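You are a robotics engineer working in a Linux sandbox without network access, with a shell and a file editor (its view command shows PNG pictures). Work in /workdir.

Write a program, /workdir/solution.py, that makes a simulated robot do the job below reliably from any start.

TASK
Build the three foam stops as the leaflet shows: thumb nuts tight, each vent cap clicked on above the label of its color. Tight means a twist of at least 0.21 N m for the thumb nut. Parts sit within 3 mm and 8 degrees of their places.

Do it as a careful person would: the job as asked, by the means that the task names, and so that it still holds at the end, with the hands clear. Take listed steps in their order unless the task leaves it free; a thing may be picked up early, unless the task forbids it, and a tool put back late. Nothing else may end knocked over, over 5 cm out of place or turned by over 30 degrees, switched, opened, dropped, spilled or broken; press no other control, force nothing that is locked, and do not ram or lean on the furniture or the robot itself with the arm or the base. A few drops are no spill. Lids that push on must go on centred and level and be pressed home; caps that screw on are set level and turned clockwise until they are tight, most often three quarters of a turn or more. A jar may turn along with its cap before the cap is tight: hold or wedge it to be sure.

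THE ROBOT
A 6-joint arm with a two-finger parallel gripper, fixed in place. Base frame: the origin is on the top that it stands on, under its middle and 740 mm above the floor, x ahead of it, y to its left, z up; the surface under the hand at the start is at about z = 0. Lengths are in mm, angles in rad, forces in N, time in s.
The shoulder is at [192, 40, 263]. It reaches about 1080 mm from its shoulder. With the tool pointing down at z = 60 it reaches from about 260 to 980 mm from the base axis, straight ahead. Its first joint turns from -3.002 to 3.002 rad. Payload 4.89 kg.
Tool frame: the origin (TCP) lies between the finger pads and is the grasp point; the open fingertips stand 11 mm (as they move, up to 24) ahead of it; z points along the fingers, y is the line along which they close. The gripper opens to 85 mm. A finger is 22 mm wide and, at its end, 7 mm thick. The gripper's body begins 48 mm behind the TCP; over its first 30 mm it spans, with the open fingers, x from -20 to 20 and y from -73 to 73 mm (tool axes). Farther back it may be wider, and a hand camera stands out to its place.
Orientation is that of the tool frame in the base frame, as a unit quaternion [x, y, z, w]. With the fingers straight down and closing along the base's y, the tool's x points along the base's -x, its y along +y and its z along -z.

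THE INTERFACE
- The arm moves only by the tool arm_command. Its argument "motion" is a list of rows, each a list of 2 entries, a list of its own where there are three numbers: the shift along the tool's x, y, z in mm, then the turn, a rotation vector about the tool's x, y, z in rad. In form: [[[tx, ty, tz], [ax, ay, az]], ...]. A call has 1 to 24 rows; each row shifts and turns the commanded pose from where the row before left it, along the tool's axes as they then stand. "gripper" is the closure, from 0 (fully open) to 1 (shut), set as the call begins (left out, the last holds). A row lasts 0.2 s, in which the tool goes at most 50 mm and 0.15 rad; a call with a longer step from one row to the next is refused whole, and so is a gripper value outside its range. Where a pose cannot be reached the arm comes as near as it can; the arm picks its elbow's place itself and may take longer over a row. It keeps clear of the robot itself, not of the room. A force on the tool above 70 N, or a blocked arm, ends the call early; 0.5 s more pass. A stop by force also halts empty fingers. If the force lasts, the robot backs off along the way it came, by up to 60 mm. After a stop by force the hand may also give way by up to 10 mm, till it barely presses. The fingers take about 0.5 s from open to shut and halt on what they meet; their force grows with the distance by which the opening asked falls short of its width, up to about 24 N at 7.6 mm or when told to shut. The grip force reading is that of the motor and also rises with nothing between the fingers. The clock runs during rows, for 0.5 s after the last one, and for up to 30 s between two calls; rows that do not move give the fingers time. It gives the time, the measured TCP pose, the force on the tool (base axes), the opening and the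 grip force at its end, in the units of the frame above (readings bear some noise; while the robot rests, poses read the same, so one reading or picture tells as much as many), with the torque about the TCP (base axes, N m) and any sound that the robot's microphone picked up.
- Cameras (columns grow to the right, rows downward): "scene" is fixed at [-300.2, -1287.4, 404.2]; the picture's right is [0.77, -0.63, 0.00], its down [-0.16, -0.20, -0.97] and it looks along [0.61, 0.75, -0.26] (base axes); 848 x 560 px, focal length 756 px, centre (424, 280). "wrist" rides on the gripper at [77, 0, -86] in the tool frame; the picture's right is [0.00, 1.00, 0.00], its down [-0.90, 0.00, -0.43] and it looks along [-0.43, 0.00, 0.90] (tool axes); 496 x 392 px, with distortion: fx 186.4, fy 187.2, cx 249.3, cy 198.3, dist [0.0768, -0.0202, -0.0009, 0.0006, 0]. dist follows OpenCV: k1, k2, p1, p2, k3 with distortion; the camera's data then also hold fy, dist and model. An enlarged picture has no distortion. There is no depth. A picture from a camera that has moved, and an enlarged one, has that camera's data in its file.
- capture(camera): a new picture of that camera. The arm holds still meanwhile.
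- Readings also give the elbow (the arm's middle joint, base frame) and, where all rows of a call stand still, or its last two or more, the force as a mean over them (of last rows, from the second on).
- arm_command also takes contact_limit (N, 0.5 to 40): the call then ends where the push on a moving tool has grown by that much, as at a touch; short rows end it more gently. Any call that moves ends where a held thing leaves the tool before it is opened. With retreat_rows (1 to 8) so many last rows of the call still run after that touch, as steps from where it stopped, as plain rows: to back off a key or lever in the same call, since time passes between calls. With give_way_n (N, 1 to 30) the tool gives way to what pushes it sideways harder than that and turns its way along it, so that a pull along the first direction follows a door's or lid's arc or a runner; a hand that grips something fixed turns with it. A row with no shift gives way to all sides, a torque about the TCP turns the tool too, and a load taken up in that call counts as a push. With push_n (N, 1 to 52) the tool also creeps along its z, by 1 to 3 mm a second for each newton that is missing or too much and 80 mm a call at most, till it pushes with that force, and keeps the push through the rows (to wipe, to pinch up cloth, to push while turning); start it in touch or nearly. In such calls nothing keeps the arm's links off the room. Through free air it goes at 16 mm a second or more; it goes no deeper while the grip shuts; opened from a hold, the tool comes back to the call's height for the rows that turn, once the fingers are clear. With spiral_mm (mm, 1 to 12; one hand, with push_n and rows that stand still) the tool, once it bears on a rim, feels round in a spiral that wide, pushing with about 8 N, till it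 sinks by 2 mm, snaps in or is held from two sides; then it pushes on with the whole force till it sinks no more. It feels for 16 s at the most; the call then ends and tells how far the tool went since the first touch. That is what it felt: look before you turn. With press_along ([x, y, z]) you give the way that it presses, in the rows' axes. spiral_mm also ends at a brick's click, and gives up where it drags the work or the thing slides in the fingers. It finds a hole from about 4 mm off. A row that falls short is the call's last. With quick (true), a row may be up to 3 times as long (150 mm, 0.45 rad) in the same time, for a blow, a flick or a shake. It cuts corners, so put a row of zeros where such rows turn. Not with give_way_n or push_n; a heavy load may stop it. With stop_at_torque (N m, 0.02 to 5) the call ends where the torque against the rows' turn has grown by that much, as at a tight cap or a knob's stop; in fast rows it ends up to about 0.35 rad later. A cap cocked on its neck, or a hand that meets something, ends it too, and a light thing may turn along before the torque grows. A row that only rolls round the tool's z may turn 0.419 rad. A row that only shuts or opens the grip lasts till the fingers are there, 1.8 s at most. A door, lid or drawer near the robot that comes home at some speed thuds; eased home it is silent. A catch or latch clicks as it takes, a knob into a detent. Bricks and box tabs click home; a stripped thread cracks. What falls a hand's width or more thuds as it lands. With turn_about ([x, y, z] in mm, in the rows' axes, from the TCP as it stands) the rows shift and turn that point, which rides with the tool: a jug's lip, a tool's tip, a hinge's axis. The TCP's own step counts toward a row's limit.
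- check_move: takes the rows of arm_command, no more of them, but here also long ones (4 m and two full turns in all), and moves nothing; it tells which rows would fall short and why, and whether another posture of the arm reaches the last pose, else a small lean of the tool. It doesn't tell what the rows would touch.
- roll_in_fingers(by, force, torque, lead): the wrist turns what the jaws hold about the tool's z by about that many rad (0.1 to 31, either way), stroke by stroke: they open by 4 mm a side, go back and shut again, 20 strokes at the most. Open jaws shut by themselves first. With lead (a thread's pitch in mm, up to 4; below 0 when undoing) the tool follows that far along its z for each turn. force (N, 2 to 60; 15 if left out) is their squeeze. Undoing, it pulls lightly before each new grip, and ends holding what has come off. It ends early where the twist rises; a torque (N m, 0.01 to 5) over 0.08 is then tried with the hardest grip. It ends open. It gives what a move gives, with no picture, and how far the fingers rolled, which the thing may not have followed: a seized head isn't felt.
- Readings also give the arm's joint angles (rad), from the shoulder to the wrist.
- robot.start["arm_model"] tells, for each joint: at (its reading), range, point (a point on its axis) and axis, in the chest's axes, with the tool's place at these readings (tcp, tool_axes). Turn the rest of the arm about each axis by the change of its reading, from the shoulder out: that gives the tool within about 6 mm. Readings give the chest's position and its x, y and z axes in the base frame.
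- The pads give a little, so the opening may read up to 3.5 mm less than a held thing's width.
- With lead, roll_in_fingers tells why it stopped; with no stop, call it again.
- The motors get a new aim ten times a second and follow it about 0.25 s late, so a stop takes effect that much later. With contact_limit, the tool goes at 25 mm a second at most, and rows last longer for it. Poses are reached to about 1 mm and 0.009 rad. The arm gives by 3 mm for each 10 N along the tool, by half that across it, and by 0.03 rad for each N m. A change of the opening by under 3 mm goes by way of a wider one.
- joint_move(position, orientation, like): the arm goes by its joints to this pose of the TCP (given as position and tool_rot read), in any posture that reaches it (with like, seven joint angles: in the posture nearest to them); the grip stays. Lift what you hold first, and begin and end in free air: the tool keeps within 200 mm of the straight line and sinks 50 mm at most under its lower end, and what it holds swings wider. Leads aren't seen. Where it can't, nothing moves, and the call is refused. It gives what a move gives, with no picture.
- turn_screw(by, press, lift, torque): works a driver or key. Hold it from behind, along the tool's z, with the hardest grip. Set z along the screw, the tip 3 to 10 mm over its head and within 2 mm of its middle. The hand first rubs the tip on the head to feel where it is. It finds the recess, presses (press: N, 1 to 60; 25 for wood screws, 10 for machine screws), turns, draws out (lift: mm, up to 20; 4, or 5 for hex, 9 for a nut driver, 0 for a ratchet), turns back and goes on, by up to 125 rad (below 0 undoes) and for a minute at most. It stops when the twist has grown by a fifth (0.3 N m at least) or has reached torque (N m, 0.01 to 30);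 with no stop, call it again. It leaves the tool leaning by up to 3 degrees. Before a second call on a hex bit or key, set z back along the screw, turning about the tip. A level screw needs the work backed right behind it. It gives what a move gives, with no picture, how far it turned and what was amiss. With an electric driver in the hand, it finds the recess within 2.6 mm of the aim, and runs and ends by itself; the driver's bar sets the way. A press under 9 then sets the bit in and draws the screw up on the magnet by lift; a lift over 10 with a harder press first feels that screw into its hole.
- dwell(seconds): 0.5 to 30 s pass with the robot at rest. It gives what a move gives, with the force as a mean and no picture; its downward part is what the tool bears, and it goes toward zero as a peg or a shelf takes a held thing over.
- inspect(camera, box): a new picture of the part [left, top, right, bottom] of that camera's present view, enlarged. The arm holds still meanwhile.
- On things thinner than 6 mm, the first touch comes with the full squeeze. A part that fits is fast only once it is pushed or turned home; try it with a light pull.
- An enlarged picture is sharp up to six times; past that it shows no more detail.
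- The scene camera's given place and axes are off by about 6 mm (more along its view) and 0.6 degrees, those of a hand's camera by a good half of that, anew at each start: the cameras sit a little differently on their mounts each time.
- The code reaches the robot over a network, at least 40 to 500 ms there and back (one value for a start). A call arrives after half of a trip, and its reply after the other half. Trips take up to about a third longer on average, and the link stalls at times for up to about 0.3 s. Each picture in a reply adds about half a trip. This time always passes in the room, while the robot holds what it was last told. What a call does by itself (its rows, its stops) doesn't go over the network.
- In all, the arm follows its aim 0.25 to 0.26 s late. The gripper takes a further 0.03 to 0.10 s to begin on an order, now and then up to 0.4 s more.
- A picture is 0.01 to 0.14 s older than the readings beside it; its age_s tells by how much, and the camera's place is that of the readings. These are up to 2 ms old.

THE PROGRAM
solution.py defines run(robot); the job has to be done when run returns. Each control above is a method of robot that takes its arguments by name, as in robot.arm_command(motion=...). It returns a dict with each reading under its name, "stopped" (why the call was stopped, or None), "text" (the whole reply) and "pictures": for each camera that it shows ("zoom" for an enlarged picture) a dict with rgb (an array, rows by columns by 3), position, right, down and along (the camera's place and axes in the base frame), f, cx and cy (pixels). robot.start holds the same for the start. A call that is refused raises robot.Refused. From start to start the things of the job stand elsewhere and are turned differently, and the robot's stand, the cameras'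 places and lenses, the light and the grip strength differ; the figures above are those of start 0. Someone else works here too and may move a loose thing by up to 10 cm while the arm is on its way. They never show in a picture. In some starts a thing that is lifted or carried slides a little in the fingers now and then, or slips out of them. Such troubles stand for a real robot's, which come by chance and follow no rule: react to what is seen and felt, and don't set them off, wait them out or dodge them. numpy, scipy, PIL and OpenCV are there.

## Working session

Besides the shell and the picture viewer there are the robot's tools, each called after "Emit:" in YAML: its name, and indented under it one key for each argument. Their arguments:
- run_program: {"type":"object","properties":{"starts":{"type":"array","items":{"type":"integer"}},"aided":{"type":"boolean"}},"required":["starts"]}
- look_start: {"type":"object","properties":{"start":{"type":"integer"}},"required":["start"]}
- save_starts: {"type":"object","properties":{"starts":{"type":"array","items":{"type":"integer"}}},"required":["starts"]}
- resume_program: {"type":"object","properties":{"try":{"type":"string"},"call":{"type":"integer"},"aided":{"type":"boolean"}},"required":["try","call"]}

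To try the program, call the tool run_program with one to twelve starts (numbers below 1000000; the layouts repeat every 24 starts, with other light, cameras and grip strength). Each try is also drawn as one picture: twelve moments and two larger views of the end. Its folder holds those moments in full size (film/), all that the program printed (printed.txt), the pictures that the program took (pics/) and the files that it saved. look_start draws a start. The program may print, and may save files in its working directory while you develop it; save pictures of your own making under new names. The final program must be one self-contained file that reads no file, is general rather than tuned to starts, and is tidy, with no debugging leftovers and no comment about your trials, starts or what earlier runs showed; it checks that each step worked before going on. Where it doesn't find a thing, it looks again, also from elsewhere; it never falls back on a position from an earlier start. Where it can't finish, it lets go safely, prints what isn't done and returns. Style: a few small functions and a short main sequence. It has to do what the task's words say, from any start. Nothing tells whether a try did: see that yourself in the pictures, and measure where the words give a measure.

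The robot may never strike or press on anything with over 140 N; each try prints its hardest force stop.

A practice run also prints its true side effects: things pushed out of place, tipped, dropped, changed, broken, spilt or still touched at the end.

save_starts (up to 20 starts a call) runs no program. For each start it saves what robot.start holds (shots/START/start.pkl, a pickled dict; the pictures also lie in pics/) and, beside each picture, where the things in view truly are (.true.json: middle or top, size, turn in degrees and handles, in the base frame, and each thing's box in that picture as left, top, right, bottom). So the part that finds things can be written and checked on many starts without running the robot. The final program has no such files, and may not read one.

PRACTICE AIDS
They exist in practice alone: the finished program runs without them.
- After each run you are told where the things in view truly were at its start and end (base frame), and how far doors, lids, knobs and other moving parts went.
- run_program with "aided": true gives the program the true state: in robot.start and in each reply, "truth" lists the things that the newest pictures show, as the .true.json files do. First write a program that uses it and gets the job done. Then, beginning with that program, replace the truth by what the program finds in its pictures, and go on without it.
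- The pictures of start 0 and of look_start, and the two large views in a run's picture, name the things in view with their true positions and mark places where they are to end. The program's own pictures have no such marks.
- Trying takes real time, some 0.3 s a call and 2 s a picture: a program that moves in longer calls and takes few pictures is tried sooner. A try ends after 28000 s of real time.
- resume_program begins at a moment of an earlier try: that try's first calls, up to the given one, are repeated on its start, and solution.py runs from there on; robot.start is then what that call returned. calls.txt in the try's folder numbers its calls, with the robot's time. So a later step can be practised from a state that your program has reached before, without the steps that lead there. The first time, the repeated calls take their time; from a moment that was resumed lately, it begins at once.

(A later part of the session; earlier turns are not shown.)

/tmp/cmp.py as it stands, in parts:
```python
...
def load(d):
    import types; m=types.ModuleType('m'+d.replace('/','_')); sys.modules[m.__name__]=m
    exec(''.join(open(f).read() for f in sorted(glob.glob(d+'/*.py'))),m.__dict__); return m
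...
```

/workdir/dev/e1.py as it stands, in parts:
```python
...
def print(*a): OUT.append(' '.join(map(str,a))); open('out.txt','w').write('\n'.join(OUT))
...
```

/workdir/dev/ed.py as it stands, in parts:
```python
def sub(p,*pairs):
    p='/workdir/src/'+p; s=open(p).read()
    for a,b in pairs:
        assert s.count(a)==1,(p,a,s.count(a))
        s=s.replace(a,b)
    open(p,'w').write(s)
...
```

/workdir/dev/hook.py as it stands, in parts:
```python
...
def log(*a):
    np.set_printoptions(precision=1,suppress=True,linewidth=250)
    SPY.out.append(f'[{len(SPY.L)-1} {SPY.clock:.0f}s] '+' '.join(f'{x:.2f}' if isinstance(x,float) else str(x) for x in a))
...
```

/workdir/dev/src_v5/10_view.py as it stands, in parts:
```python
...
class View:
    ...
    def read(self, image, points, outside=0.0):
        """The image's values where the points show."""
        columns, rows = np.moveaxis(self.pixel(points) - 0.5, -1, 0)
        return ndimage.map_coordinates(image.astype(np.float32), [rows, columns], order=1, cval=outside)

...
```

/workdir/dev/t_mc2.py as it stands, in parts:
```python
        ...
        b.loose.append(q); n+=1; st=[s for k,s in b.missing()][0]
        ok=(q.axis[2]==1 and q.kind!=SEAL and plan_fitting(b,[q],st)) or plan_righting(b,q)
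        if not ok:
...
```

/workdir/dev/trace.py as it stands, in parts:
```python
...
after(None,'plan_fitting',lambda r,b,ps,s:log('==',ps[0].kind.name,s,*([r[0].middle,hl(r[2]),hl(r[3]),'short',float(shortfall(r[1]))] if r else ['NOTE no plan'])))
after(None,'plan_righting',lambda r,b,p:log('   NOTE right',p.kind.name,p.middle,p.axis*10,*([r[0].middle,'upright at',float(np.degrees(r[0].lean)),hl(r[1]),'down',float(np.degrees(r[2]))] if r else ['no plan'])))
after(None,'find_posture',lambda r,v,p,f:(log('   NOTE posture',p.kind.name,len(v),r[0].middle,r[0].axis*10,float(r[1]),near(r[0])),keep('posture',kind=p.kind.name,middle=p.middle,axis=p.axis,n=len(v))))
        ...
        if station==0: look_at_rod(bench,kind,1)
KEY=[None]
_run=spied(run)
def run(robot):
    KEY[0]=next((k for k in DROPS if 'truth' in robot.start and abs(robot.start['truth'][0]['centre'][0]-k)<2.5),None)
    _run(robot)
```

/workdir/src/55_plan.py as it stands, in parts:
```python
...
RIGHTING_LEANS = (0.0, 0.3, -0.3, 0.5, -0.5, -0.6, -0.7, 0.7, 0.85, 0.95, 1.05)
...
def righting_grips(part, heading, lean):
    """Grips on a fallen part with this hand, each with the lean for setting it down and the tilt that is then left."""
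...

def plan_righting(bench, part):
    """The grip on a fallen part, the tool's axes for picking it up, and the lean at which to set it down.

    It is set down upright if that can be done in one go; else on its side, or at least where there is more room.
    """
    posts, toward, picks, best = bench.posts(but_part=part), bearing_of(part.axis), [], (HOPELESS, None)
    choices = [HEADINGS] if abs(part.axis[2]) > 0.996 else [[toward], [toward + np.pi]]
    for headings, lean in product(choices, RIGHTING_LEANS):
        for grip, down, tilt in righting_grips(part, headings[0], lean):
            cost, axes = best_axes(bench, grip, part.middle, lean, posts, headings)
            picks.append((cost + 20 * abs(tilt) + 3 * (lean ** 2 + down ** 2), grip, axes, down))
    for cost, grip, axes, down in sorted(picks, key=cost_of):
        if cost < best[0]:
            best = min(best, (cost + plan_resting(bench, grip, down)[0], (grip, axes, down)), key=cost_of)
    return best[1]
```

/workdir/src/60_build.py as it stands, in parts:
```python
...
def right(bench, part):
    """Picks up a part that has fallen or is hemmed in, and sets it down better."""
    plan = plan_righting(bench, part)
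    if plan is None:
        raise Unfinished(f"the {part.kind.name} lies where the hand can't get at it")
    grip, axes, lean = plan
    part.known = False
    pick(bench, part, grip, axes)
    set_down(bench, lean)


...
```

```bash
cd /workdir && cat dev/ed.py && cat dev/hook.py && cat src/30_parts.py | head -80 && python - <<'E'
import json,glob
for k in range(24):
    f=glob.glob(f'shots/{k}/pics/*scene*.true.json') or glob.glob(f'shots/{k}/*.true.json')
    print(k,f[:1])
E
ls runs | tail -30; history | tail -1
```

```text
def sub(p,*pairs):
    p='/workdir/src/'+p; s=open(p).read()
    for a,b in pairs:
        assert s.count(a)==1,(p,a,s.count(a))
        s=s.replace(a,b)
    open(p,'w').write(s)
def between(p,a,b):
    s=open('/workdir/src/'+p).read(); i=s.index(a); return s[i:s.index(b,i)]

import pickle, time, traceback
_PLAIN=('hardest press','stops so far','mean force','clock','position','tool_rot','ft_force','wrist_torque','opening','grasp_force','joint','elbow','chest','picture','zoom','wrist:','scene:','truth')
class Spy:
    """dev: logs every call"""
    def __init__(s,robot): s.r=robot; s.start=robot.start; s.Refused=robot.Refused; s.L=[('start',{},robot.start)]; s.out=[]; s.clock=0; s.truth=[]; s.notes=[]
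    def __getattr__(s,name):
        def call(**kw):
            r=getattr(s.r,name)(**kw); s.L.append((name,kw,r)); s.clock=r.get('clock',s.clock) or s.clock
            s.truth=r.get('truth') or s.truth
            if name not in ('capture','inspect'):
                odd=[l[:150] for l in r['text'].splitlines() if not l.startswith(_PLAIN)]
                if odd: log('   !',name,'|'.join(odd),np.array(r.get('ft_force',0)))
            return r
        return call
    def save(s):
        pickle.dump(s.L,open('log.pkl','wb')); pickle.dump(s.notes,open('notes.pkl','wb')); open('out.txt','w').write('\n'.join(s.out)+'\n')
SPY=None
def log(*a):
    np.set_printoptions(precision=1,suppress=True,linewidth=250)
    SPY.out.append(f'[{len(SPY.L)-1} {SPY.clock:.0f}s] '+' '.join(f'{x:.2f}' if isinstance(x,float) else str(x) for x in a))
def keep(tag,**kw): SPY.notes.append((tag,len(SPY.L)-1,kw))
def spied(main):
    def run(robot):
        global SPY; SPY=Spy(robot)
        try: main(SPY)
        except Exception: log(traceback.format_exc()); print('CRASH')
        finally: SPY.save()
    return run
def after(owner,name,fn):
    ns=globals() if owner is None else None
    old=ns[name] if ns else getattr(owner,name)
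    def new(*a,**k):
        try: r=old(*a,**k)
        except Exception as e:
            if type(e).__name__ in ('Setback','Unfinished') and not hasattr(e,'logged'): e.logged=1; log('   SETBACK',name,e)
            raise
        fn(r,*a,**k); return r
    if ns: ns[name]=new
    else: setattr(owner,name,new)
_N={'seal':'chamber seal','head':'chamber head'}
def true_near(kind,foot):
    c=[t for t in SPY.truth if t['name']==_N.get(kind.name,kind.name)]
    if not c: return '-'
    t=min(c,key=lambda t:np.linalg.norm(np.array(t['centre'])-foot-kind.height/2*UP))
    d=np.array(t['centre'])-foot-kind.height/2*UP
    return f"true-est {np.round(d,1)} tilt {t['tilt']}" if np.linalg.norm(d)<130 else '-'


# ---------------------------------------------------------------- the parts

@dataclass(frozen=True)
class Kind:
    name: str
    shade: str              # what sets it off in a picture
    profile: tuple          # its corners (radius, height), from the foot up
    seat: float             # its foot over the table, once it is put on
    tips: float             # the fingertips over its foot, as it is held
    lean: float = 0.0       # the best lean of the hand
    rest: float = 0.0       # its foot over the table, as it lies ready

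    @property
    def radius(self):
        return max(radius for radius, _ in self.profile)

    @property
    def height(self):
        return self.profile[-1][1]

    @property
    def waist(self):
        """From and to where it is widest, counted from its middle."""
        heights = [height - self.height / 2 for radius, height in self.profile if radius == self.radius]
        return heights[0], heights[-1]

    @property
    def reversible(self):
        return self.profile[0][0] == self.profile[-1][0]


SEAL = Kind("seal", "dark", ((24.8, 0), (25.3, 2.5), (24.8, 5)), 38, -5, 0.5, 15)
FLOAT = Kind("float", "yellow", ((11.5, 0), (14, 2.5), (14, 33.5), (11.5, 36)), 50, 14, 0.5)
TUBE = Kind("sight tube", "glass", ((23, 0), (23, 80)), 43, 60)
HEAD = Kind("head", "metal", ((18, 0), (25.3, 8), (25.3, 22)), 115, 9.5)
NUT = Kind("thumb nut", "brass", ((7.5, 0), (14.2, 3.5), (14.2, 12.5)), 142.6, 2)
CAPS = {colour: Kind(f"{colour} vent cap", colour, ((9, 0), (9, 14), (6.5, 19)), 156.5, 4) for colour in LABEL_COLOURS}
ACROSS, ANY_WAY = np.array([1, 1, 0, 0, 0, 0]), np.ones(6)


@dataclass(eq=False)
class Part:
    kind: Kind
    middle: np.ndarray      # or an array of places to try
    axis: np.ndarray        # from its foot to its top
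    known: bool = False     # whether its posture is sure

    @classmethod
    def standing(cls, kind, foot):
        return cls(kind, foot + kind.height / 2 * UP, UP, True)

    @property
    def foot(self):
        return self.middle - self.kind.height / 2 * self.axis

    @property
    def top(self):
        return 2 * self.middle[2] - self.lowest()

    @property
    def extent(self):
        """How far it spreads from its middle, across the table."""
        return self.kind.radius if abs(self.axis[2]) > 0.9 else np.hypot(self.kind.radius, self.kind.height / 2)

    def lowest(self):
        slant = gap(self.axis, 0)
        return self.foot[2] + min(height * self.axis[2] - radius * slant for radius, height in self.kind.profile)

    def box(self, margin):
        reach = np.array([self.extent + margin] * 2 + [self.middle[2] - self.lowest()])
        return self.middle + reach * list(product((-1, 1), repeat=3))

    def outline(self, eye):
        """Points on its silhouette, and the outward directions there."""
        eye = (eye - self.middle)[..., None, :]
        aside = unit(np.cross(self.axis, eye) + 1e-9)
        toward = np.cross(aside, self.axis)
        both = self.rims(eye, toward, aside), self.flanks(eye, toward, aside)
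0 ['shots/0/pics/000_scene.true.json']
1 ['shots/1/pics/000_scene.true.json']
2 ['shots/2/pics/000_scene.true.json']
3 ['shots/3/pics/000_scene.true.json']
4 ['shots/4/pics/000_scene.true.json']
5 ['shots/5/pics/000_scene.true.json']
6 ['shots/6/pics/000_scene.true.json']
7 ['shots/7/pics/000_scene.true.json']
8 ['shots/8/pics/000_scene.true.json']
9 ['shots/9/pics/000_scene.true.json']
10 ['shots/10/pics/000_scene.true.json']
11 ['shots/11/pics/000_scene.true.json']
12 ['shots/12/pics/000_scene.true.json']
13 ['shots/13/pics/000_scene.true.json']
14 ['shots/14/pics/000_scene.true.json']
15 ['shots/15/pics/000_scene.true.json']
16 ['shots/16/pics/000_scene.true.json']
17 ['shots/17/pics/000_scene.true.json']
18 ['shots/18/pics/000_scene.true.json']
19 ['shots/19/pics/000_scene.true.json']
20 ['shots/20/pics/000_scene.true.json']
21 ['shots/21/pics/000_scene.true.json']
22 ['shots/22/pics/000_scene.true.json']
23 ['shots/23/pics/000_scene.true.json']
027_start323
027_start324
027_start326
027_start327
028_start338
028_start343
028_start344
028_start349
028_start352
028_start353
028_start354
028_start355
028_start357
028_start359
029_start349
029_start355
029_start379
029_start403
030_start349
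030_start351
030_start355
030_start356
030_start358
030_start373
030_start379
030_start403
031_start349
031_start355
031_start373
031_start397
```

```bash
cd /workdir && python - <<'E'
import json,glob,pickle
for k in range(24):
    t=json.load(open(f'shots/{k}/pics/000_scene.true.json'))
    L=t if isinstance(t,list) else t.get('things') or list(t.values())[0]
    print(k,L[0]['name'],L[0].get('centre'))
L=pickle.load(open('runs/031_start397/log.pkl','rb'))
print(L[0][2]['truth'][0])
E
df -h . | tail -1; du -sh runs; tail -30 runs/031_start397/out.txt
```

```text
0 chamber seal [321.0, -804.0, 18.0]
1 chamber seal [342.0, -750.0, 18.0]
2 chamber seal [857.0, -205.0, 18.0]
3 chamber seal [749.0, -158.0, 18.0]
4 chamber seal [886.0, -248.0, 18.0]
5 chamber seal [866.0, -275.0, 18.0]
6 chamber seal [645.0, -16.0, 18.0]
7 chamber seal [788.0, 454.0, 18.0]
8 chamber seal [891.0, -313.0, 18.0]
9 chamber seal [403.0, -603.0, 18.0]
10 chamber seal [438.0, -152.0, 18.0]
11 chamber seal [791.0, 356.0, 18.0]
12 chamber seal [791.0, -230.0, 18.0]
13 chamber seal [870.0, 413.0, 18.0]
14 chamber seal [773.0, -186.0, 18.0]
15 chamber seal [848.0, -257.0, 18.0]
16 chamber seal [766.0, -205.0, 18.0]
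17 chamber seal [805.0, -245.0, 18.0]
18 chamber seal [792.0, -266.0, 18.0]
19 chamber seal [894.0, -251.0, 18.0]
20 chamber seal [301.0, -739.0, 18.0]
21 chamber seal [806.0, 393.0, 18.0]
22 chamber seal [382.0, -817.0, 18.0]
23 chamber seal [810.0, -235.0, 18.0]
{'name': 'chamber seal', 'centre': [870.0, 413.0, 18.0], 'size': [51.0, 51.0, 5.0], 'yaw': -10.0, 'tilt': 0, 'foot_top_z': [15.0, 20.0]}
/dev/vda        252G  4.0G   78G   5% /
1.9G	runs
[111 201s]    sink over -0.30 in hand true-est [-0.4  0.1  0.7] tilt 1
[115 205s]    sink over 1.40 in hand true-est [0.3 0.3 0. ] tilt 1
[126 229s]    NOTE look_at_rod seal True [ 0.3  0.7 -0.4] 0.74 true-est [0.5 0.1 0.4] tilt 0
[126 229s] == seal 1 [938.4 401.3  17.6] [-15.  29.] [-112.   29.] short 0.00
[128 235s]    fit [0.4 0.1 0. ] 0.98 true-est [ 0.2 -0.4  0.4] tilt 0
[134 241s]    held [ 0.1 -0.   0.6] opening 50.70
[137 251s]    sink over -1.30 in hand true-est [-0.1 -1.1 -0.3] tilt 1
[140 254s]    sink over 1.40 in hand true-est [-0.6 -0.3  0. ] tilt 1
[151 278s]    NOTE look_at_rod seal True [ 0.3  0.1 -0.8] 0.75 true-est [0.5 0.1 0.4] tilt 0
[151 278s] == seal 2 [1007.4  389.4   17.6] [38. 40.] [-172.   40.] short 0.35
[155 295s]    fit [0.9 0.3 0. ] 0.98 true-est [-0.3 -0.7  0.4] tilt 0
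[161 301s]    held [-0.2 -0.  -0.2] opening 50.40
[162 304s]    ! arm_command stopped in row 9: the held thing left the tool; the commanded pose is now the measured one [0.4 0.5 0.8]
[162 304s]    SETBACK carry stopped in row 9: the held thing left the tool
[201 388s] survey 16 views 16 of 16 [('seal', [979.0, 365.0, 14.0], [-0.0, -0.4, 0.9])]
[210 413s]    fit [2.8 3.  0. ] 0.39 true-est [-0.3 -2.5  8.5] tilt 21
[210 413s]    fit [-1.9  4.4  0. ] 0.33 true-est [ 4.4 -3.9  2. ] tilt 21
[210 413s]    fit [ 0.9 -0.9  0. ] 0.43 true-est [ 1.6  1.4 -6.5] tilt 21
[210 413s]    NOTE posture seal 3 [980.6 366.3  13.9] [-0.6 -4.7  8.8] 0.77 true-est [ 0.4 -0.3 -2.9] tilt 21
[210 413s]    NOTE right seal [980.6 366.3  13.9] [-0.6 -4.7  8.8] [ 0.   0.  14.5] upright at 20.54 [82. 49.] down 20.54
[219 436s]    held [ 0.2 -0.  -0.4] opening 50.80
[220 441s]    ! arm_command heard: thud|stopped in row 21: the held thing left the tool; the commanded pose is now the measured one [0.7 0.1 0.2]
[220 441s]    SETBACK carry stopped in row 21: the held thing left the tool
[258 522s] survey 16 views 16 of 16 [('seal', [750.0, 282.0, 3.0], [0.0, 0.0, 1.0])]
[267 548s]    fit [ 0.4 -0.2  0. ] 0.86 true-est [0.1 0.2 0.5] tilt 0
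[267 548s]    fit [ 0.6 -0.3  0. ] 0.31 true-est [-0.1  0.3 -6. ] tilt 0
[267 548s]    fit [ 1.9 -2.9  0. ] 0.19 true-est [ -1.4   2.9 -14.5] tilt 0
[267 548s]    NOTE posture seal 3 [750.9 281.8   2.5] [ 0.  0. 10.] 0.86 true-est [0.1 0.2 0.5] tilt 0
[267 548s]    NOTE right seal [750.9 281.8   2.5] [ 0.  0. 10.] no plan
[267 548s]    SETBACK fit the seal lies where the hand can't get at it
```

```bash
cd /workdir && python - <<'E'
import sys; sys.path.insert(0,'dev')
from ed import *
sub('55_plan.py',
('''def plan_righting(bench, part):
    """The grip on a fallen part, the tool's axes for picking it up, and the lean at which to set it down.

    It is set down upright if that can be done in one go; else on its side, or at least where there is more room.
    """''','''def plan_righting(bench, part, skew):
    """The grip on a fallen part, the tool's axes for picking it up, and the lean at which to set it down.

    It is set down upright if that can be done in one go; else on its side, or at least where there is more room.
    The fingers come down this far askew to a lying part, and turn it as they shut.
    """'''),
('''else [[toward], [toward + np.pi]]
    for headings, lean in product(choices, RIGHTING_LEANS):
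        for grip, down, tilt in righting_grips(part, headings[0], lean):''','''else toward + np.add.outer([0, np.pi], [-skew, skew])
    for headings, lean in product(choices, RIGHTING_LEANS):
        for grip, down, tilt in righting_grips(part, headings.mean(), lean):'''))
sub('60_build.py',
('''    plan = plan_righting(bench, part)
    if plan is None:''','''    plan = next(filter(None, (plan_righting(bench, part, skew) for skew in (0, 0.2, 0.4))), None)
    if plan is None:'''))
s=open('dev/trace.py').read()
s=s.replace("lambda r,b,p:log('   NOTE right',","lambda r,b,p,sk:log('   NOTE right',sk,")
s=s.replace("KEY=[None]\n","KEY=[None]\n_pr=plan_righting\ndef plan_righting(b,p,sk): return _pr(b,p,0.4-sk if KEY[0] in globals().get('SKEWED',()) else sk)\n")
open('dev/trace.py','w').write(s)
for f in ('dev/t_mc.py','dev/t_mc2.py'):
    s=open(f).read().replace("plan_righting(b,q)","any(plan_righting(b,q,sk) for sk in (0,.2,.4))"); open(f,'w').write(s)
E
dev/build.sh dev/trace.py "DROPS={870:{('seal',2):(0.3,0)},894:{('seal',1):(0.3,0)},891:{('seal',2):(0.25,0)},749:{('float',0):(0.1,0.5),('tube',0):(0.1,0.7),('cap',0):(0.1,0.7)},773:{('float',1):(0.1,0.5),('tube',1):(0.1,0.7),('cap',1):(0.1,0.7)},382:{('seal',0):(0.25,0),('seal',2):(0.25,0)}};STRIP=0;SKEWED=(749,773)"
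(python dev/t_mc.py 0 0 & python dev/t_mc.py 1 0; wait) 2>&1 | tail -20
```

```text
1523 solution.py
1 sight tube up 0 plate [-366.   38.] base [ 196. -134.] r 191 nearest 46 top 105 draw True
9 float up 0 plate [-106.  -41.] base [ 167. -245.] r 267 nearest 40 top 105 draw False
6 thumb nut up -1 plate [-43.  52.] base [400. -33.] r 342 nearest 15 top 38 draw False
of 216
10 thumb nut up -1 plate [137.  30.] base [390.  53.] r 335 nearest 14 top 38 draw False
12 green vent cap up -1 plate [-52.  42.] base [ 530. -175.] r 501 nearest 18 top 38 draw False
20 float up 0 plate [-243.  242.] base [ 400. -256.] r 426 nearest 22 top 80 draw True
20 sight tube up 0 plate [-139.   11.] base [ 168. -360.] r 376 nearest 27 top 38 draw False
22 sight tube up 0 plate [-415.  -23.] base [ 185. -135.] r 183 nearest 35 top 105 draw True
of 216
```

Emit:
run_program:
  starts: [397,355,344,3,14,358]
  aided: true

```text
start 397: the program ran to its end; ended at 1179 s after 668 calls; force stops 0; side effects: none; picture: runs/032_start397/film.png
truly, at the start (base frame, mm): chamber seal middle [870.0, 413.0, 18.0], turned -10.0 degrees; float middle [464.0, 316.0, 18.0], turned 100.0 degrees; sight tube middle [501.0, 381.0, 40.0], turned -19.0 degrees; chamber head middle [630.0, 373.0, 11.0], turned -43.0 degrees; chamber seal middle [939.0, 401.0, 18.0], turned -10.0 degrees; float middle [331.0, 361.0, 18.0], turned 176.0 degrees; sight tube middle [395.0, 348.0, 40.0], turned -83.0 degrees; chamber head middle [866.0, 308.0, 11.0], turned 82.0 degrees; chamber seal middle [1008.0, 389.0, 18.0], turned -10.0 degrees; float middle [181.0, 514.0, 18.0], turned -42.0 degrees; sight tube middle [246.0, 127.0, 40.0], turned 87.0 degrees; chamber head middle [866.0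, 581.0, 11.0], turned 10.0 degrees; thumb nut middle [755.0, 86.0, 7.0], turned -156.0 degrees; orange vent cap middle [401.0, 170.0, 10.0], turned -171.0 degrees; thumb nut middle [617.0, 112.0, 7.0], turned -8.0 degrees; green vent cap middle [572.0, 288.0, 10.0], turned -16.0 degrees
truly, at the end (base frame, mm): chamber seal middle [502.0, 205.0, 40.0], turned -101.0 degrees; float middle [698.0, 205.0, 68.0], turned 76.0 degrees; sight tube middle [698.0, 204.0, 83.0], turned -41.0 degrees; chamber head middle [503.0, 205.0, 126.0], turned -58.0 degrees; chamber seal middle [600.0, 205.0, 40.0], turned -104.0 degrees; float middle [600.0, 205.0, 68.0], turned 115.0 degrees; sight tube middle [502.0, 204.0, 83.0], turned -110.0 degrees; chamber head middle [600.0, 205.0, 126.0], turned 80.0 degrees; chamber seal middle [698.0, 205.0, 40.0], turned 53.0 degrees; float middle [502.0, 206.0, 68.0], turned -35.0 degrees; sight tube middle [600.0, 205.0, 83.0], turned 95.0 degrees; chamber head middle [698.0, 204.0, 126.0], turned 108.0 degrees; thumb nut middle [698.0, 205.0, 143.0], turned -173.0 degrees; orange vent cap middle [502.0, 205.0, 166.0], turned -170.0 degrees; thumb nut middle [502.0, 205.0, 143.0], turned -125.0 degrees; green vent cap middle [600.0, 205.0, 166.0], turned -74.0 degrees
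seal, foam stop 3: injected drop
The three foam stops are built.

start 355: the program ran to its end; ended at 1322 s after 553 calls; force stops 0; side effects: none; picture: runs/032_start355/film.png
truly, at the start (base frame, mm): chamber seal middle [894.0, -250.0, 18.0], turned -41.0 degrees; float middle [479.0, 96.0, 18.0], turned -146.0 degrees; sight tube middle [423.0, 156.0, 40.0], turned -70.0 degrees; chamber head middle [585.0, -544.0, 11.0], turned -43.0 degrees; chamber seal middle [946.0, -297.0, 18.0], turned -41.0 degrees; float middle [598.0, 61.0, 18.0], turned 144.0 degrees; sight tube middle [648.0, -81.0, 40.0], turned -62.0 degrees; chamber head middle [755.0, -219.0, 11.0], turned 18.0 degrees; chamber seal middle [999.0, -343.0, 18.0], turned -41.0 degrees; float middle [516.0, 6.0, 18.0], turned 153.0 degrees; sight tube middle [316.0, -64.0, 40.0], turned 17.0 degrees; chamber head middle [1056.0, -126.0, 11.0], turned -82.0 degrees; thumb nut middle [749.0, -402.0, 7.0], turned 140.0 degrees; orange vent cap middle [453.0, -355.0, 10.0], turned 38.0 degrees; thumb nut middle [717.0, -336.0, 7.0], turned 128.0 degrees; green vent cap middle [594.0, -17.0, 10.0], turned -119.0 degrees
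truly, at the end (base frame, mm): chamber seal middle [501.0, -139.0, 41.0], turned -123.0 degrees; float middle [479.0, 96.0, 18.0], turned -146.0 degrees; sight tube middle [423.0, 156.0, 40.0], turned -70.0 degrees; chamber head middle [585.0, -544.0, 11.0], turned -43.0 degrees; chamber seal middle [748.0, -211.0, 25.0], turned 98.0 degrees; float middle [598.0, 61.0, 18.0], turned 144.0 degrees; sight tube middle [648.0, -81.0, 40.0], turned -62.0 degrees; chamber head middle [755.0, -219.0, 11.0], turned 18.0 degrees; chamber seal middle [569.0, -209.0, 41.0], turned 169.0 degrees; float middle [516.0, 6.0, 18.0], turned 153.0 degrees; sight tube middle [316.0, -64.0, 40.0], turned 17.0 degrees; chamber head middle [1056.0, -126.0, 11.0], turned -82.0 degrees; thumb nut middle [749.0, -402.0, 7.0], turned 140.0 degrees; orange vent cap middle [453.0, -355.0, 10.0], turned 38.0 degrees; thumb nut middle [717.0, -336.0, 7.0], turned 128.0 degrees; green vent cap middle [594.0, -17.0, 10.0], turned -119.0 degrees
seal, foam stop 2: injected drop
seal, foam stop 3: none was found
seal, foam stop 3: none was found
seal, foam stop 3: none was found
seal, foam stop 3: none was found
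seal, foam stop 3: none was found
seal, foam stop 3: none was found
seal, foam stop 3: none was found
seal, foam stop 3: none was found
seal, foam stop 3: none was found
seal, foam stop 3: none was found
Stopped: the seal could not be put on. Not done: seal on foam stop 3, float on foam stop 1, float on foam stop 2, float on foam stop 3, sight tube on foam stop 1, sight tube on foam stop 2, sight tube on foam stop 3, head on foam stop 1, head on foam stop 2, head on foam stop 3, thumb nut on foam stop 1, thumb nut on foam stop 2, thumb nut on foam stop 3, orange vent cap on foam stop 1, green vent cap on foam stop 2, red vent cap on foam stop 3.

start 344: the program ran to its end; ended at 1545 s after 736 calls; force stops 0; side effects: none; picture: runs/032_start344/film.png
truly, at the start (base frame, mm): chamber seal middle [891.0, -313.0, 18.0], turned -76.0 degrees; float middle [567.0, -109.0, 18.0], turned -142.0 degrees; sight tube middle [478.0, 98.0, 40.0], turned -13.0 degrees; chamber head middle [754.0, -532.0, 11.0], turned -27.0 degrees; chamber seal middle [908.0, -381.0, 18.0], turned -76.0 degrees; float middle [729.0, -284.0, 18.0], turned 5.0 degrees; sight tube middle [458.0, -40.0, 40.0], turned 83.0 degrees; chamber head middle [997.0, -251.0, 11.0], turned 98.0 degrees; chamber seal middle [925.0, -449.0, 18.0], turned -76.0 degrees; float middle [311.0, -164.0, 18.0], turned -2.0 degrees; sight tube middle [230.0, -190.0, 40.0], turned 24.0 degrees; chamber head middle [716.0, -443.0, 11.0], turned -61.0 degrees; thumb nut middle [370.0, -317.0, 7.0], turned -134.0 degrees; orange vent cap middle [549.0, 158.0, 10.0], turned -169.0 degrees; thumb nut middle [559.0, -557.0, 7.0], turned 41.0 degrees; green vent cap middle [484.0,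 -106.0, 10.0], turned -169.0 degrees
truly, at the end (base frame, mm): chamber seal middle [500.0, -210.0, 40.0], turned 59.0 degrees; float middle [570.0, -279.0, 68.0], turned -89.0 degrees; sight tube middle [500.0, -209.0, 83.0], turned -50.0 degrees; chamber head middle [570.0, -279.0, 126.0], turned -28.0 degrees; chamber seal middle [569.0, -279.0, 40.0], turned -143.0 degrees; float middle [639.0, -349.0, 68.0], turned 42.0 degrees; sight tube middle [638.0, -348.0, 83.0], turned 60.0 degrees; chamber head middle [638.0, -349.0, 126.0], turned -171.0 degrees; chamber seal middle [638.0, -348.0, 40.0], turned 5.0 degrees; float middle [501.0, -210.0, 68.0], turned 82.0 degrees; sight tube middle [569.0, -279.0, 83.0], turned 38.0 degrees; chamber head middle [500.0, -210.0, 126.0], turned -84.0 degrees; thumb nut middle [500.0, -210.0, 143.0], turned -149.0 degrees; orange vent cap middle [500.0, -210.0, 166.0], turned 148.0 degrees; thumb nut middle [639.0, -349.0, 143.0], turned 30.0 degrees; green vent cap middle [569.0, -279.0, 166.0], turned -160.0 degrees
seal, foam stop 3: injected drop
float, foam stop 3: the fingers missed it
The three foam stops are built.

start 3: the program ran to its end; ended at 1429 s after 769 calls; force stops 0; side effects: none; picture: runs/032_start3/film.png
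truly, at the start (base frame, mm): chamber seal middle [749.0, -158.0, 18.0], turned -55.0 degrees; float middle [341.0, -136.0, 18.0], turned 37.0 degrees; sight tube middle [320.0, -238.0, 40.0], turned -70.0 degrees; chamber head middle [781.0, -375.0, 11.0], turned 52.0 degrees; chamber seal middle [790.0, -215.0, 18.0], turned -55.0 degrees; float middle [265.0, 169.0, 18.0], turned -158.0 degrees; sight tube middle [456.0, 300.0, 40.0], turned 48.0 degrees; chamber head middle [656.0, -122.0, 11.0], turned -86.0 degrees; chamber seal middle [830.0, -272.0, 18.0], turned -55.0 degrees; float middle [487.0, 123.0, 18.0], turned 16.0 degrees; sight tube middle [532.0, 4.0, 40.0], turned -146.0 degrees; chamber head middle [916.0, -211.0, 11.0], turned -34.0 degrees; thumb nut middle [590.0, -323.0, 7.0], turned -96.0 degrees; orange vent cap middle [423.0, 89.0, 10.0], turned -113.0 degrees; thumb nut middle [727.0, -52.0, 7.0], turned 46.0 degrees; green vent cap middle [514.0, -261.0, 10.0], turned -158.0 degrees
truly, at the end (base frame, mm): chamber seal middle [430.0, -68.0, 40.0], turned -10.0 degrees; float middle [569.0, -207.0, 68.0], turned 31.0 degrees; sight tube middle [568.0, -207.0, 83.0], turned -41.0 degrees; chamber head middle [568.0, -206.0, 126.0], turned 52.0 degrees; chamber seal middle [499.0, -138.0, 40.0], turned 5.0 degrees; float middle [429.0, -68.0, 68.0], turned -150.0 degrees; sight tube middle [429.0, -68.0, 83.0], turned -3.0 degrees; chamber head middle [429.0, -69.0, 126.0], turned -93.0 degrees; chamber seal middle [568.0, -207.0, 40.0], turned -9.0 degrees; float middle [499.0, -137.0, 68.0], turned 39.0 degrees; sight tube middle [499.0, -137.0, 83.0], turned -168.0 degrees; chamber head middle [499.0, -138.0, 126.0], turned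 -50.0 degrees; thumb nut middle [499.0, -138.0, 143.0], turned -124.0 degrees; orange vent cap middle [429.0, -68.0, 166.0], turned -132.0 degrees; thumb nut middle [429.0, -68.0, 143.0], turned -48.0 degrees; green vent cap middle [499.0, -138.0, 166.0], turned -67.0 degrees
float, foam stop 1: injected drop
sight tube, foam stop 1: injected drop
orange vent cap, foam stop 1: injected drop
The three foam stops are built.

start 14: the program ran to its end; ended at 1779 s after 858 calls; force stops 0; side effects: none; picture: runs/032_start14/film.png
truly, at the start (base frame, mm): chamber seal middle [773.0, -186.0, 18.0], turned -49.0 degrees; float middle [593.0, -143.0, 18.0], turned -158.0 degrees; sight tube middle [521.0, 7.0, 40.0], turned -76.0 degrees; chamber head middle [462.0, -354.0, 11.0], turned -62.0 degrees; chamber seal middle [819.0, -239.0, 18.0], turned -49.0 degrees; float middle [505.0, -74.0, 18.0], turned 175.0 degrees; sight tube middle [377.0, 198.0, 40.0], turned 88.0 degrees; chamber head middle [694.0, -358.0, 11.0], turned 42.0 degrees; chamber seal middle [865.0, -291.0, 18.0], turned -49.0 degrees; float middle [398.0, -286.0, 18.0], turned -66.0 degrees; sight tube middle [279.0, -37.0, 40.0], turned -42.0 degrees; chamber head middle [778.0, -328.0, 11.0], turned -73.0 degrees; thumb nut middle [514.0, -461.0, 7.0], turned 153.0 degrees; orange vent cap middle [449.0, 94.0, 10.0], turned 123.0 degrees; thumb nut middle [800.0, -471.0, 7.0], turned -117.0 degrees; green vent cap middle [250.0, -143.0, 10.0], turned -177.0 degrees
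truly, at the end (base frame, mm): chamber seal middle [429.0, -140.0, 40.0], turned 49.0 degrees; float middle [567.0, -277.0, 68.0], turned -173.0 degrees; sight tube middle [498.0, -208.0, 83.0], turned -100.0 degrees; chamber head middle [429.0, -139.0, 126.0], turned -48.0 degrees; chamber seal middle [499.0, -209.0, 40.0], turned 41.0 degrees; float middle [429.0, -138.0, 68.0], turned -132.0 degrees; sight tube middle [429.0, -140.0, 83.0], turned 42.0 degrees; chamber head middle [498.0, -209.0, 126.0], turned 34.0 degrees; chamber seal middle [568.0, -278.0, 40.0], turned 12.0 degrees; float middle [499.0, -209.0, 68.0], turned 148.0 degrees; sight tube middle [567.0, -277.0, 83.0], turned -43.0 degrees; chamber head middle [567.0, -278.0, 126.0], turned -81.0 degrees; thumb nut middle [429.0, -139.0, 143.0], turned 142.0 degrees; orange vent cap middle [429.0, -139.0, 166.0], turned 92.0 degrees; thumb nut middle [568.0, -278.0, 143.0], turned -156.0 degrees; green vent cap middle [499.0, -209.0, 166.0], turned -168.0 degrees
float, foam stop 2: injected drop
sight tube, foam stop 2: the fingers missed it
sight tube, foam stop 2: injected drop
green vent cap, foam stop 2: injected drop
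The three foam stops are built.

start 358: the program ran to its end; ended at 1242 s after 587 calls; force stops 0; side effects: none; picture: runs/032_start358/film.png
truly, at the start (base frame, mm): chamber seal middle [382.0, -817.0, 18.0], turned -87.0 degrees; float middle [354.0, -565.0, 18.0], turned -112.0 degrees; sight tube middle [287.0, -302.0, 40.0], turned -107.0 degrees; chamber head middle [189.0, -924.0, 11.0], turned 158.0 degrees; chamber seal middle [386.0, -887.0, 18.0], turned -87.0 degrees; float middle [115.0, -407.0, 18.0], turned -45.0 degrees; sight tube middle [228.0, -212.0, 40.0], turned 3.0 degrees; chamber head middle [423.0, -514.0, 11.0], turned 117.0 degrees; chamber seal middle [389.0, -957.0, 18.0], turned -87.0 degrees; float middle [447.0, -441.0, 18.0], turned 166.0 degrees; sight tube middle [435.0, -267.0, 40.0], turned -170.0 degrees; chamber head middle [292.0, -783.0, 11.0], turned 131.0 degrees; thumb nut middle [390.0, -664.0, 7.0], turned -57.0 degrees; orange vent cap middle [455.0, -720.0, 10.0], turned -164.0 degrees; thumb nut middle [108.0, -531.0, 7.0], turned -34.0 degrees; green vent cap middle [58.0, -434.0, 10.0], turned -92.0 degrees
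truly, at the end (base frame, mm): chamber seal middle [255.0, -451.0, 41.0], turned -129.0 degrees; float middle [354.0, -565.0, 18.0], turned -112.0 degrees; sight tube middle [287.0, -302.0, 40.0], turned -107.0 degrees; chamber head middle [189.0, -924.0, 11.0], turned 158.0 degrees; chamber seal middle [255.0, -550.0, 41.0], turned -161.0 degrees; float middle [115.0, -407.0, 18.0], turned -45.0 degrees; sight tube middle [228.0, -212.0, 40.0], turned 3.0 degrees; chamber head middle [423.0, -514.0, 11.0], turned 117.0 degrees; chamber seal middle [313.0, -779.0, 19.0], turned -87.0 degrees; float middle [447.0, -441.0, 18.0], turned 166.0 degrees; sight tube middle [435.0, -267.0, 40.0], turned -170.0 degrees; chamber head middle [292.0, -783.0, 11.0], turned 131.0 degrees; thumb nut middle [390.0, -664.0, 7.0], turned -57.0 degrees; orange vent cap middle [455.0, -720.0, 10.0], turned -164.0 degrees; thumb nut middle [108.0, -531.0, 7.0], turned -34.0 degrees; green vent cap middle [58.0, -434.0, 10.0], turned -92.0 degrees
seal, foam stop 1: injected drop
seal, foam stop 3: injected drop
seal, foam stop 3: none was found
seal, foam stop 3: none was found
seal, foam stop 3: none was found
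seal, foam stop 3: none was found
seal, foam stop 3: none was found
seal, foam stop 3: none was found
seal, foam stop 3: none was found
seal, foam stop 3: none was found
seal, foam stop 3: none was found
Stopped: the seal could not be put on. Not done: seal on foam stop 3, float on foam stop 1, float on foam stop 2, float on foam stop 3, sight tube on foam stop 1, sight tube on foam stop 2, sight tube on foam stop 3, head on foam stop 1, head on foam stop 2, head on foam stop 3, thumb nut on foam stop 1, thumb nut on foam stop 2, thumb nut on foam stop 3, orange vent cap on foam stop 1, green vent cap on foam stop 2, red vent cap on foam stop 3.
```

```bash
cd /workdir && for s in 397 355 344 3 14 358; do echo "--- $s"; grep -E "NOTE (right|posture|set down|letting|inj)|SETBACK|survey.*\[\(" runs/032_start$s/out.txt | cut -c1-210 | head -32; done; sed -n 80,200p src/30_parts.py
```

```text
--- 397
[166 308s]    NOTE injected drop seal [825.9 347.3 230.2]
[166 308s]    SETBACK fit injected drop
[205 391s] survey 16 views 16 of 16 [('seal', [815.0, 361.0, 3.0], [0.0, 0.0, 1.0])]
[214 420s]    NOTE posture seal 3 [814.9 360.    2.5] [ 0.  0. 10.] 0.80 true-est [0.1 0.  0.5] tilt 180
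[214 420s]    NOTE right 0 seal [814.9 360.    2.5] [ 0.  0. 10.] [10.   0.  19.5] upright at -17.19 [105. -17.] down -17.19
[224 449s]    NOTE letting go true-est [0.2 0.5 1.1] tilt 179
[226 452s]    NOTE set down [870.6 412.9  17.7] [ 0.  0. 10.]
[234 468s]    NOTE posture seal 3 [871.5 413.7  17.6] [-0.2  0.2 10. ] 0.89 true-est [0.5 0.3 0.4] tilt 180
[393 753s]    NOTE posture head 3 [883.3 514.6  11. ] [ 0.  0. 10.] 0.89 true-est [-0.3 -0.6  0. ] tilt 0
--- 355
[133 282s]    NOTE injected drop seal [ 773.3 -257.5  230.1]
[133 282s]    SETBACK fit injected drop
[202 455s]    SETBACK fit none was found
[242 551s]    SETBACK fit none was found
[281 650s]    SETBACK fit none was found
[319 744s] survey 16 views 16 of 16 [('seal', [554.0, -206.0, 19.0], [0.3, 0.3, 0.9])]
[319 744s]    SETBACK fit none was found
[357 835s] survey 16 views 16 of 16 [('seal', [503.0, -149.0, 22.0], [0.0, 0.0, 1.0])]
[357 835s]    SETBACK fit none was found
[396 932s]    SETBACK fit none was found
[435 1029s]    SETBACK fit none was found
[473 1122s]    SETBACK fit none was found
[511 1214s] survey 16 views 16 of 16 [('seal', [503.0, -151.0, 19.0], [0.0, 0.4, 0.9])]
[511 1214s]    SETBACK fit none was found
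[550 1312s]    SETBACK fit none was found
--- 344
[165 360s]    NOTE injected drop seal [ 741.1 -371.7  232.7]
[165 360s]    SETBACK fit injected drop
[205 462s] survey 16 views 16 of 16 [('seal', [766.0, -363.0, 2.0], [0.0, 0.0, 1.0])]
[214 494s]    NOTE posture seal 3 [ 766.4 -363.8    2.5] [ 0.  0. 10.] 0.80 true-est [ 0.6 -0.2  0.5] tilt 0
[214 494s]    NOTE right 0 seal [ 766.4 -363.8    2.5] [ 0.  0. 10.] [ 0.  0. 19.] upright at 0.00 [142.   0.] down 0.00
[225 522s]    NOTE letting go true-est [ 0.4 -0.4  0.6] tilt 1
[227 525s]    NOTE set down [ 890.4 -312.7   17.5] [ 0.  0. 10.]
[236 547s]    NOTE posture seal 3 [ 891.7 -313.3   17.2] [-0.   0.2 10. ] 0.87 true-est [ 0.3 -0.7  0.8] tilt 0
[300 686s]    SETBACK pick the fingers missed it
[300 686s]    NOTE letting go -
[340 787s] survey 16 views 13 of 13 [('float', [782.0, -349.0, 18.0], [0.0, 0.0, 1.0])]
[349 816s]    NOTE posture float 3 [ 782.9 -349.5   18. ] [ 0.  0. 10.] 0.82 true-est [0.1 0.5 0. ] tilt 0
--- 3
[192 359s]    NOTE injected drop float [270.3 169.9  39.7]
[192 359s]    SETBACK fit injected drop
[192 359s]    NOTE letting go true-est [-35.9   1.3  -5.4] tilt 0
[233 449s] survey 16 views 15 of 15 [('float', [220.0, 168.0, 18.0], [0.0, 0.0, 1.0])]
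[242 482s]    NOTE posture float 3 [219.5 168.7  18. ] [ 0.  0. 10.] 0.85 true-est [-0.5  0.3  0. ] tilt 0
[294 576s]    NOTE injected drop sight tube [456.2 300.5 232.6]
[294 576s]    SETBACK fit injected drop
[335 668s] survey 16 views 12 of 12 [('sight tube', [421.0, 288.0, 40.0], [0.0, 0.0, 1.0])]
[344 706s]    NOTE posture sight tube 3 [421.7 287.2  40. ] [ 0.  0. 10.] 0.83 true-est [ 0.3 -0.2  0. ] tilt 0
[672 1239s]    NOTE injected drop orange vent cap [423.7  88.7  31.6]
[672 1239s]    SETBACK fit injected drop
[672 1239s]    NOTE letting go true-est [-16.1   0.9  -8.2] tilt 0
[713 1330s] survey 16 views 3 of 3 [('orange vent cap', [396.0, 91.0, 10.0], [0.0, 0.0, 1.0])]
[721 1353s]    NOTE posture orange vent cap 3 [395.8  91.6   9.5] [ 0.  0. 10.] 0.84 true-est [ 0.2 -0.6  0.5] tilt 0
--- 14
[198 411s]    NOTE injected drop float [ 400.9 -291.8   40.3]
[198 411s]    SETBACK fit injected drop
[198 411s]    NOTE letting go -
[237 504s] survey 16 views 14 of 14 [('float', [379.0, -219.0, 18.0], [0.0, 0.0, 1.0])]
[245 531s]    NOTE posture float 3 [ 378.7 -218.2   18. ] [ 0.  0. 10.] 0.79 true-est [-0.7  0.2  0. ] tilt 0
[296 631s]    SETBACK pick the fingers missed it
[296 631s]    NOTE letting go true-est [-57.9   4.9  -0.2] tilt 0
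[335 724s] survey 16 views 11 of 11 [('sight tube', [222.0, -34.0, 40.0], [0.0, 0.0, 1.0])]
[341 754s]    NOTE posture sight tube 3 [222.9 -33.9  40. ] [-0. -0. 10.] 0.92 true-est [-0.9  0.9  0. ] tilt 0
[350 770s]    NOTE injected drop sight tube [521.    4.7  81.1]
[350 770s]    SETBACK fit injected drop
[350 770s]    NOTE letting go true-est [-20.3   7.2  -9.3] tilt 0
[390 864s] survey 16 views 11 of 11 [('sight tube', [475.0, 19.0, 40.0], [0.0, 0.0, 1.0])]
[398 898s]    NOTE posture sight tube 3 [474.6  19.   40. ] [-0.  0. 10.] 0.95 true-est [-0.6 -0.   0. ] tilt 0
[720 1462s]    NOTE injected drop green vent cap [ 252.6 -148.7   30.4]
[720 1462s]    SETBACK fit injected drop
[723 1471s]    NOTE letting go true-est [  5.9 -10.6   0.3] tilt 49
[725 1474s]    NOTE set down [ 420.8 -423.9    9.7] [ 0. -0. 10.]
[762 1563s] survey 16 views 2 of 2 [('green vent cap', [431.0, -437.0, 9.0], [0.7, -0.7, 0.0])]
[770 1586s]    NOTE posture green vent cap 3 [ 429.9 -436.7    9. ] [ 4.4 -9.   0. ] 0.71 true-est [-0.9  0.7  0. ] tilt 86
[770 1586s]    NOTE right 0.40 green vent cap [ 429.9 -436.7    9. ] [ 4.4 -9.   0. ] [-1.   0.  23.4] upright at -41.30 [139.  49.] down -41.30
[781 1610s]    NOTE letting go true-est [ 0.1 -0.3 -6.9] tilt 3
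[783 1614s]    NOTE set down [ 420.8 -423.9    9.7] [-0.  0. 10.]
[791 1633s]    NOTE posture green vent cap 3 [ 421.8 -423.5    9.5] [ -0.  -0. -10.] 0.87 true-est [-0.8  0.5  0.5] tilt 0
[791 1633s]    NOTE right 0.40 green vent cap [ 421.8 -423.5    9.5] [ -0.  -0. -10.] [ 0.   0.  23.9] upright at -131.30 [120.  49.] down -41.30
[799 1657s]    NOTE letting go true-est [ 0.  -0.1 -1.2] tilt 90
[801 1660s]    NOTE set down [ 420.8 -423.9    9.2] [ 2.6 -9.7  0. ]
[809 1680s]    NOTE posture green vent cap 3 [ 422.  -424.5    9. ] [-2.8  9.6 -0. ] 0.84 true-est [-0.   0.5  0. ] tilt 90
[809 1680s]    NOTE right 0.40 green vent cap [ 422.  -424.5    9. ] [-2.8  9.6 -0. ] [-2.   0.  23.4] upright at 55.62 [129. -34.] down 55.62
[817 1702s]    NOTE letting go true-est [ 0.   0.  -2.3] tilt 9
[819 1705s]    NOTE set down [ 420.8 -423.9    9.7] [ 0. -0. 10.]
[827 1725s]    NOTE posture green vent cap 3 [ 418.6 -424.7    9.5] [ 0.  0. 10.] 0.86 true-est [-0.6  0.7  0.5] tilt 0
--- 358
[109 196s]    NOTE injected drop seal [ 340.2 -732.4  230.4]
[109 196s]    SETBACK fit injected drop
[149 283s] survey 16 views 18 of 18 [('seal', [340.0, -737.0, 2.0], [0.0, 0.0, 1.0])]
[157 307s]    NOTE posture seal 3 [ 339.7 -737.5    2.5] [ 0.  0. 10.] 0.93 true-est [0.3 0.5 0.5] tilt 0
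[157 307s]    NOTE right 0 seal [ 339.7 -737.5    2.5] [ 0.  0. 10.] [ 0.  0. 19.] upright at 0.00 [82.  0.] down 0.00
[165 329s]    NOTE letting go true-est [0.3 0.  1.8] tilt 2
[167 332s]    NOTE set down [ 382.8 -817.    17.4] [ 0.  0. 10.]
[176 352s]    NOTE posture seal 3 [ 382.9 -818.4   17.2] [ 0.1 -0.  10. ] 0.89 true-est [0.1 0.4 0.8] tilt 0
[237 474s]    NOTE injected drop seal [ 331.4 -769.9  230. ]
[237 474s]    SETBACK fit injected drop
[276 558s]    SETBACK fit none was found
[314 645s]    SETBACK fit none was found
[352 727s]    SETBACK fit none was found
[391 812s] survey 16 views 16 of 16 [('seal', [248.0, -465.0, 13.0], [0.0, 0.0, 1.0])]
[391 812s]    SETBACK fit none was found
[430 899s]    SETBACK fit none was found
[468 982s]    SETBACK fit none was found
[506 1063s]    SETBACK fit none was found
[545 1146s] survey 16 views 16 of 16 [('seal', [267.0, -539.0, 18.0], [-0.3, -0.3, 0.9])]
[545 1146s]    SETBACK fit none was found
[584 1234s]    SETBACK fit none was found
        both = self.rims(eye, toward, aside), self.flanks(eye, toward, aside)
        points, outward = (np.concatenate(pair, -2) for pair in zip(*both))
        return self.middle[..., None, :] + points, outward

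    def rims(self, eye, toward, aside):
        """The silhouette's ends: in sections through the axis, the corners that a ray from the eye grazes."""
        radii, heights = (np.array(self.kind.profile) - [0, self.kind.height / 2]).T
        corners = np.r_[radii, -radii] + 1j * np.r_[heights, heights]
        turns, hand = np.linspace(-1.44, 1.44, 12).repeat(2)[:, None], (-1) ** np.arange(24)
        out = np.cos(turns) * toward + np.sin(turns) * aside
        seen_from = (out * eye).sum(-1) + 1j * (eye @ self.axis)
        touch = corners[(np.angle(1 - corners / seen_from[..., None]) * hand[:, None]).argmin(-1)]
        normal = (seen_from - touch) / abs(seen_from - touch) * 1j * hand
        return [c.real[..., None] * out + c.imag[..., None] * self.axis for c in (touch, normal)]

    def flanks(self, eye, toward, aside):
        """The silhouette's two straight sides."""
        kind = self.kind
        levels = np.linspace(*kind.waist, int(kind.height / 12) + 3)[1:-1].repeat(2)[:, None]
        near = np.minimum(kind.radius / (toward * eye).sum(-1, keepdims=True), 1)
        side = near * toward + np.sqrt(1 - near ** 2) * (-1) ** np.arange(len(levels))[:, None] * aside
        return kind.radius * side + levels * self.axis, side


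def postures(kind, count):
    """The ways in which such a part can come to rest over the origin; a seal often leans on something."""
    turns = np.arange(count) * 2 * np.pi / count
    if kind == SEAL:
        leaning = [Part(kind, 14 * UP, unit(UP + flat(turn) / 2)) for turn in turns]
        return [Part(kind, z * UP, UP) for z in (2.5, 9, 17.5)] + leaning
    level = [Part(kind, kind.height / 2 * UP, axis) for axis in ([UP] if kind.reversible else [UP, -UP])]
    return level + [Part(kind, kind.radius * UP, flat(turn / 2 if kind.reversible else turn)) for turn in turns]


def likeness(view, part):
    """How well the part shows at each of its places, from 0 to 1; NaN where the view can't tell."""
    points, outward = part.outline(view.eye)
    middles, image = part.middle[..., None, :], view.shade(part.kind.shade)
    pixel = np.linalg.norm(middles - view.eye, axis=-1) / view.focal[0]
    step = outward * np.maximum(1.1 * pixel, 1.5)[..., None]
    shown = view.shows(points + step)
    steps = np.clip(view.read(image, points - step) - view.read(image, points + step), 0, 1)
    score = (steps * shown).sum(-1) / np.maximum(shown.sum(-1), 0.85 * shown.shape[-1])
    within = (points + middles) / 2
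    if part.kind == SEAL:                           # a ring, so lighter within
        score *= np.clip(view.read(image, points - 3 * outward) - view.read(image, within), 0, 1).mean(-1)
    if part.kind == HEAD:                           # grey all over
        score *= np.clip(view.read(view.shade("grey"), within), 0, 1).mean(-1)
    if part.kind == CAPS["orange"]:                 # brighter than wood
        score *= np.clip(view.read(view.shade("bright"), within).mean(-1), 0, 1)
    if part.kind == NUT and part.axis[2] > 0.9:     # evenly lit on top, unlike an acorn nut
        top = view.read(view.rgb[..., 0], middles + 6 * UP + 9 * flat(np.arange(8) * np.pi / 4))
        score /= 1 + (6 * top.std(-1) / (top.mean(-1) + 8)) ** 2
    behind_leaflet = (view.read(view.shade("paper"), within).mean(-1) > 0.5) & (part.kind != TUBE)
    return np.where((shown.mean(-1) > 0.7) & (pixel[..., 0] < 4.2) & ~behind_leaflet, score, np.nan)


def rating(views, part):
    """The part's likeness in the few views that show it best."""
    middles = np.atleast_2d(part.middle)
    scores = np.full((len(views), len(middles)), np.nan)
    for view, row in zip(views, scores):
        shown = np.flatnonzero(view.shows(middles))
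        for batch in np.array_split(shown, len(shown) // 500 + 1):      # to spare memory
            row[batch] = likeness(view, replace(part, middle=middles[batch]))
    best = -np.sort(-scores, 0)[:4]
    return np.nansum(best, 0) / (np.isfinite(best).sum(0) * 0.9 + 0.1 * len(best))


def stands_out(view, shade, points):
    """Which points have more of the shade than their surroundings."""
    image = np.float32(view.shade(shade))
    return view.read(image - cv2.blur(image, (71, 71)), points) > 0.45


def spot_parts(views, model, ground):
    """The parts like this model that show over these places, with their ratings."""
    middles = ground + model.middle
    for shift in 22 * flat(np.arange(3) * 2.1) if model.kind == SEAL else [0]:
        shown = [view.shows(middles + shift) for view in views]
        marked = [stands_out(view, model.kind.shade, middles + shift) for view in views]
        middles = middles[np.sum(np.logical_and(shown, marked), 0) > 0.22 * sum(shown)]
    scores, found = rating(views, replace(model, middle=middles)), []
    while len(found) < 6 and scores.max(initial=0) > 0.3:
        near = level_grid(middles[scores.argmax()], 3, 1, middles[scores.argmax(), 2]).reshape(-1, 3)
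        fine = rating(views, replace(model, middle=near))
        found.append((fine.max(), replace(model, middle=near[fine > fine.max() - 0.02].mean(0))))
        scores[gap(middles, found[-1][1].middle) < 1.8 * model.kind.radius] = 0
    return found


def fit_part(views, part, free):
    """Shifts and tilts the part, in the free ones of six ways, till its silhouettes fit; also tells how well."""
    for span in (8, 6, 4, 2.5):
        ways, offsets, count = [], [], 0
        for view in views:
            points, outward = part.outline(view.eye)
            found, clear = find_edges(view, view.shade(part.kind.shade), points, outward, span)
            ways.append(np.hstack([outward, np.cross(points - part.middle, outward) / 25])[clear > 0.3] * free)
            offsets.append(((found - points) * outward).sum(1)[clear > 0.3])
            count += len(points)
        ways, offsets = np.vstack(ways), np.concatenate(offsets)
        fit = least_squares(lambda x: np.r_[ways @ x - offsets, x / 20], np.zeros(6), loss="cauchy", f_scale=span / 5)
        part = replace(part, middle=part.middle + fit.x[:3], axis=Rot.from_rotvec(fit.x[3:] / 25).apply(part.axis))
    return part, np.exp(-fit.fun[:-6] ** 2).sum() / count


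def find_posture(views, part, floor):
    """How a part lies that is somewhere near this one, over a floor of that height; also how well that fits."""
    guesses = [replace(model, middle=model.middle + [*part.middle[:2], floor]) for model in postures(part.kind, 8)]
    fits = [fit_part(views, guess, ANY_WAY) for guess in [part] + guesses]
    fits += [fit_part(views, guess, ACROSS) for guess in guesses if abs(guess.axis[2]) == 1]
    close = [fit for fit in fits if quality_of(fit) > max(map(quality_of, fits)) - 0.12]
    part, quality = max(close, key=lambda fit: quality_of(fit) - abs(fit[0].lowest() - floor) / 20)
    if part.kind.reversible and part.axis[2] < 0:
        part.axis = -part.axis
    if part.kind != SEAL and not 0.35 < abs(part.axis[2]) < 0.94:
        part.axis = unit(part.axis * ([1, 1, 0] if abs(part.axis[2]) < 0.5 else UP))
    if part.lowest() < floor + 2.5:
        part.middle = part.middle + (floor - part.lowest()) * UP
    return part, quality
```

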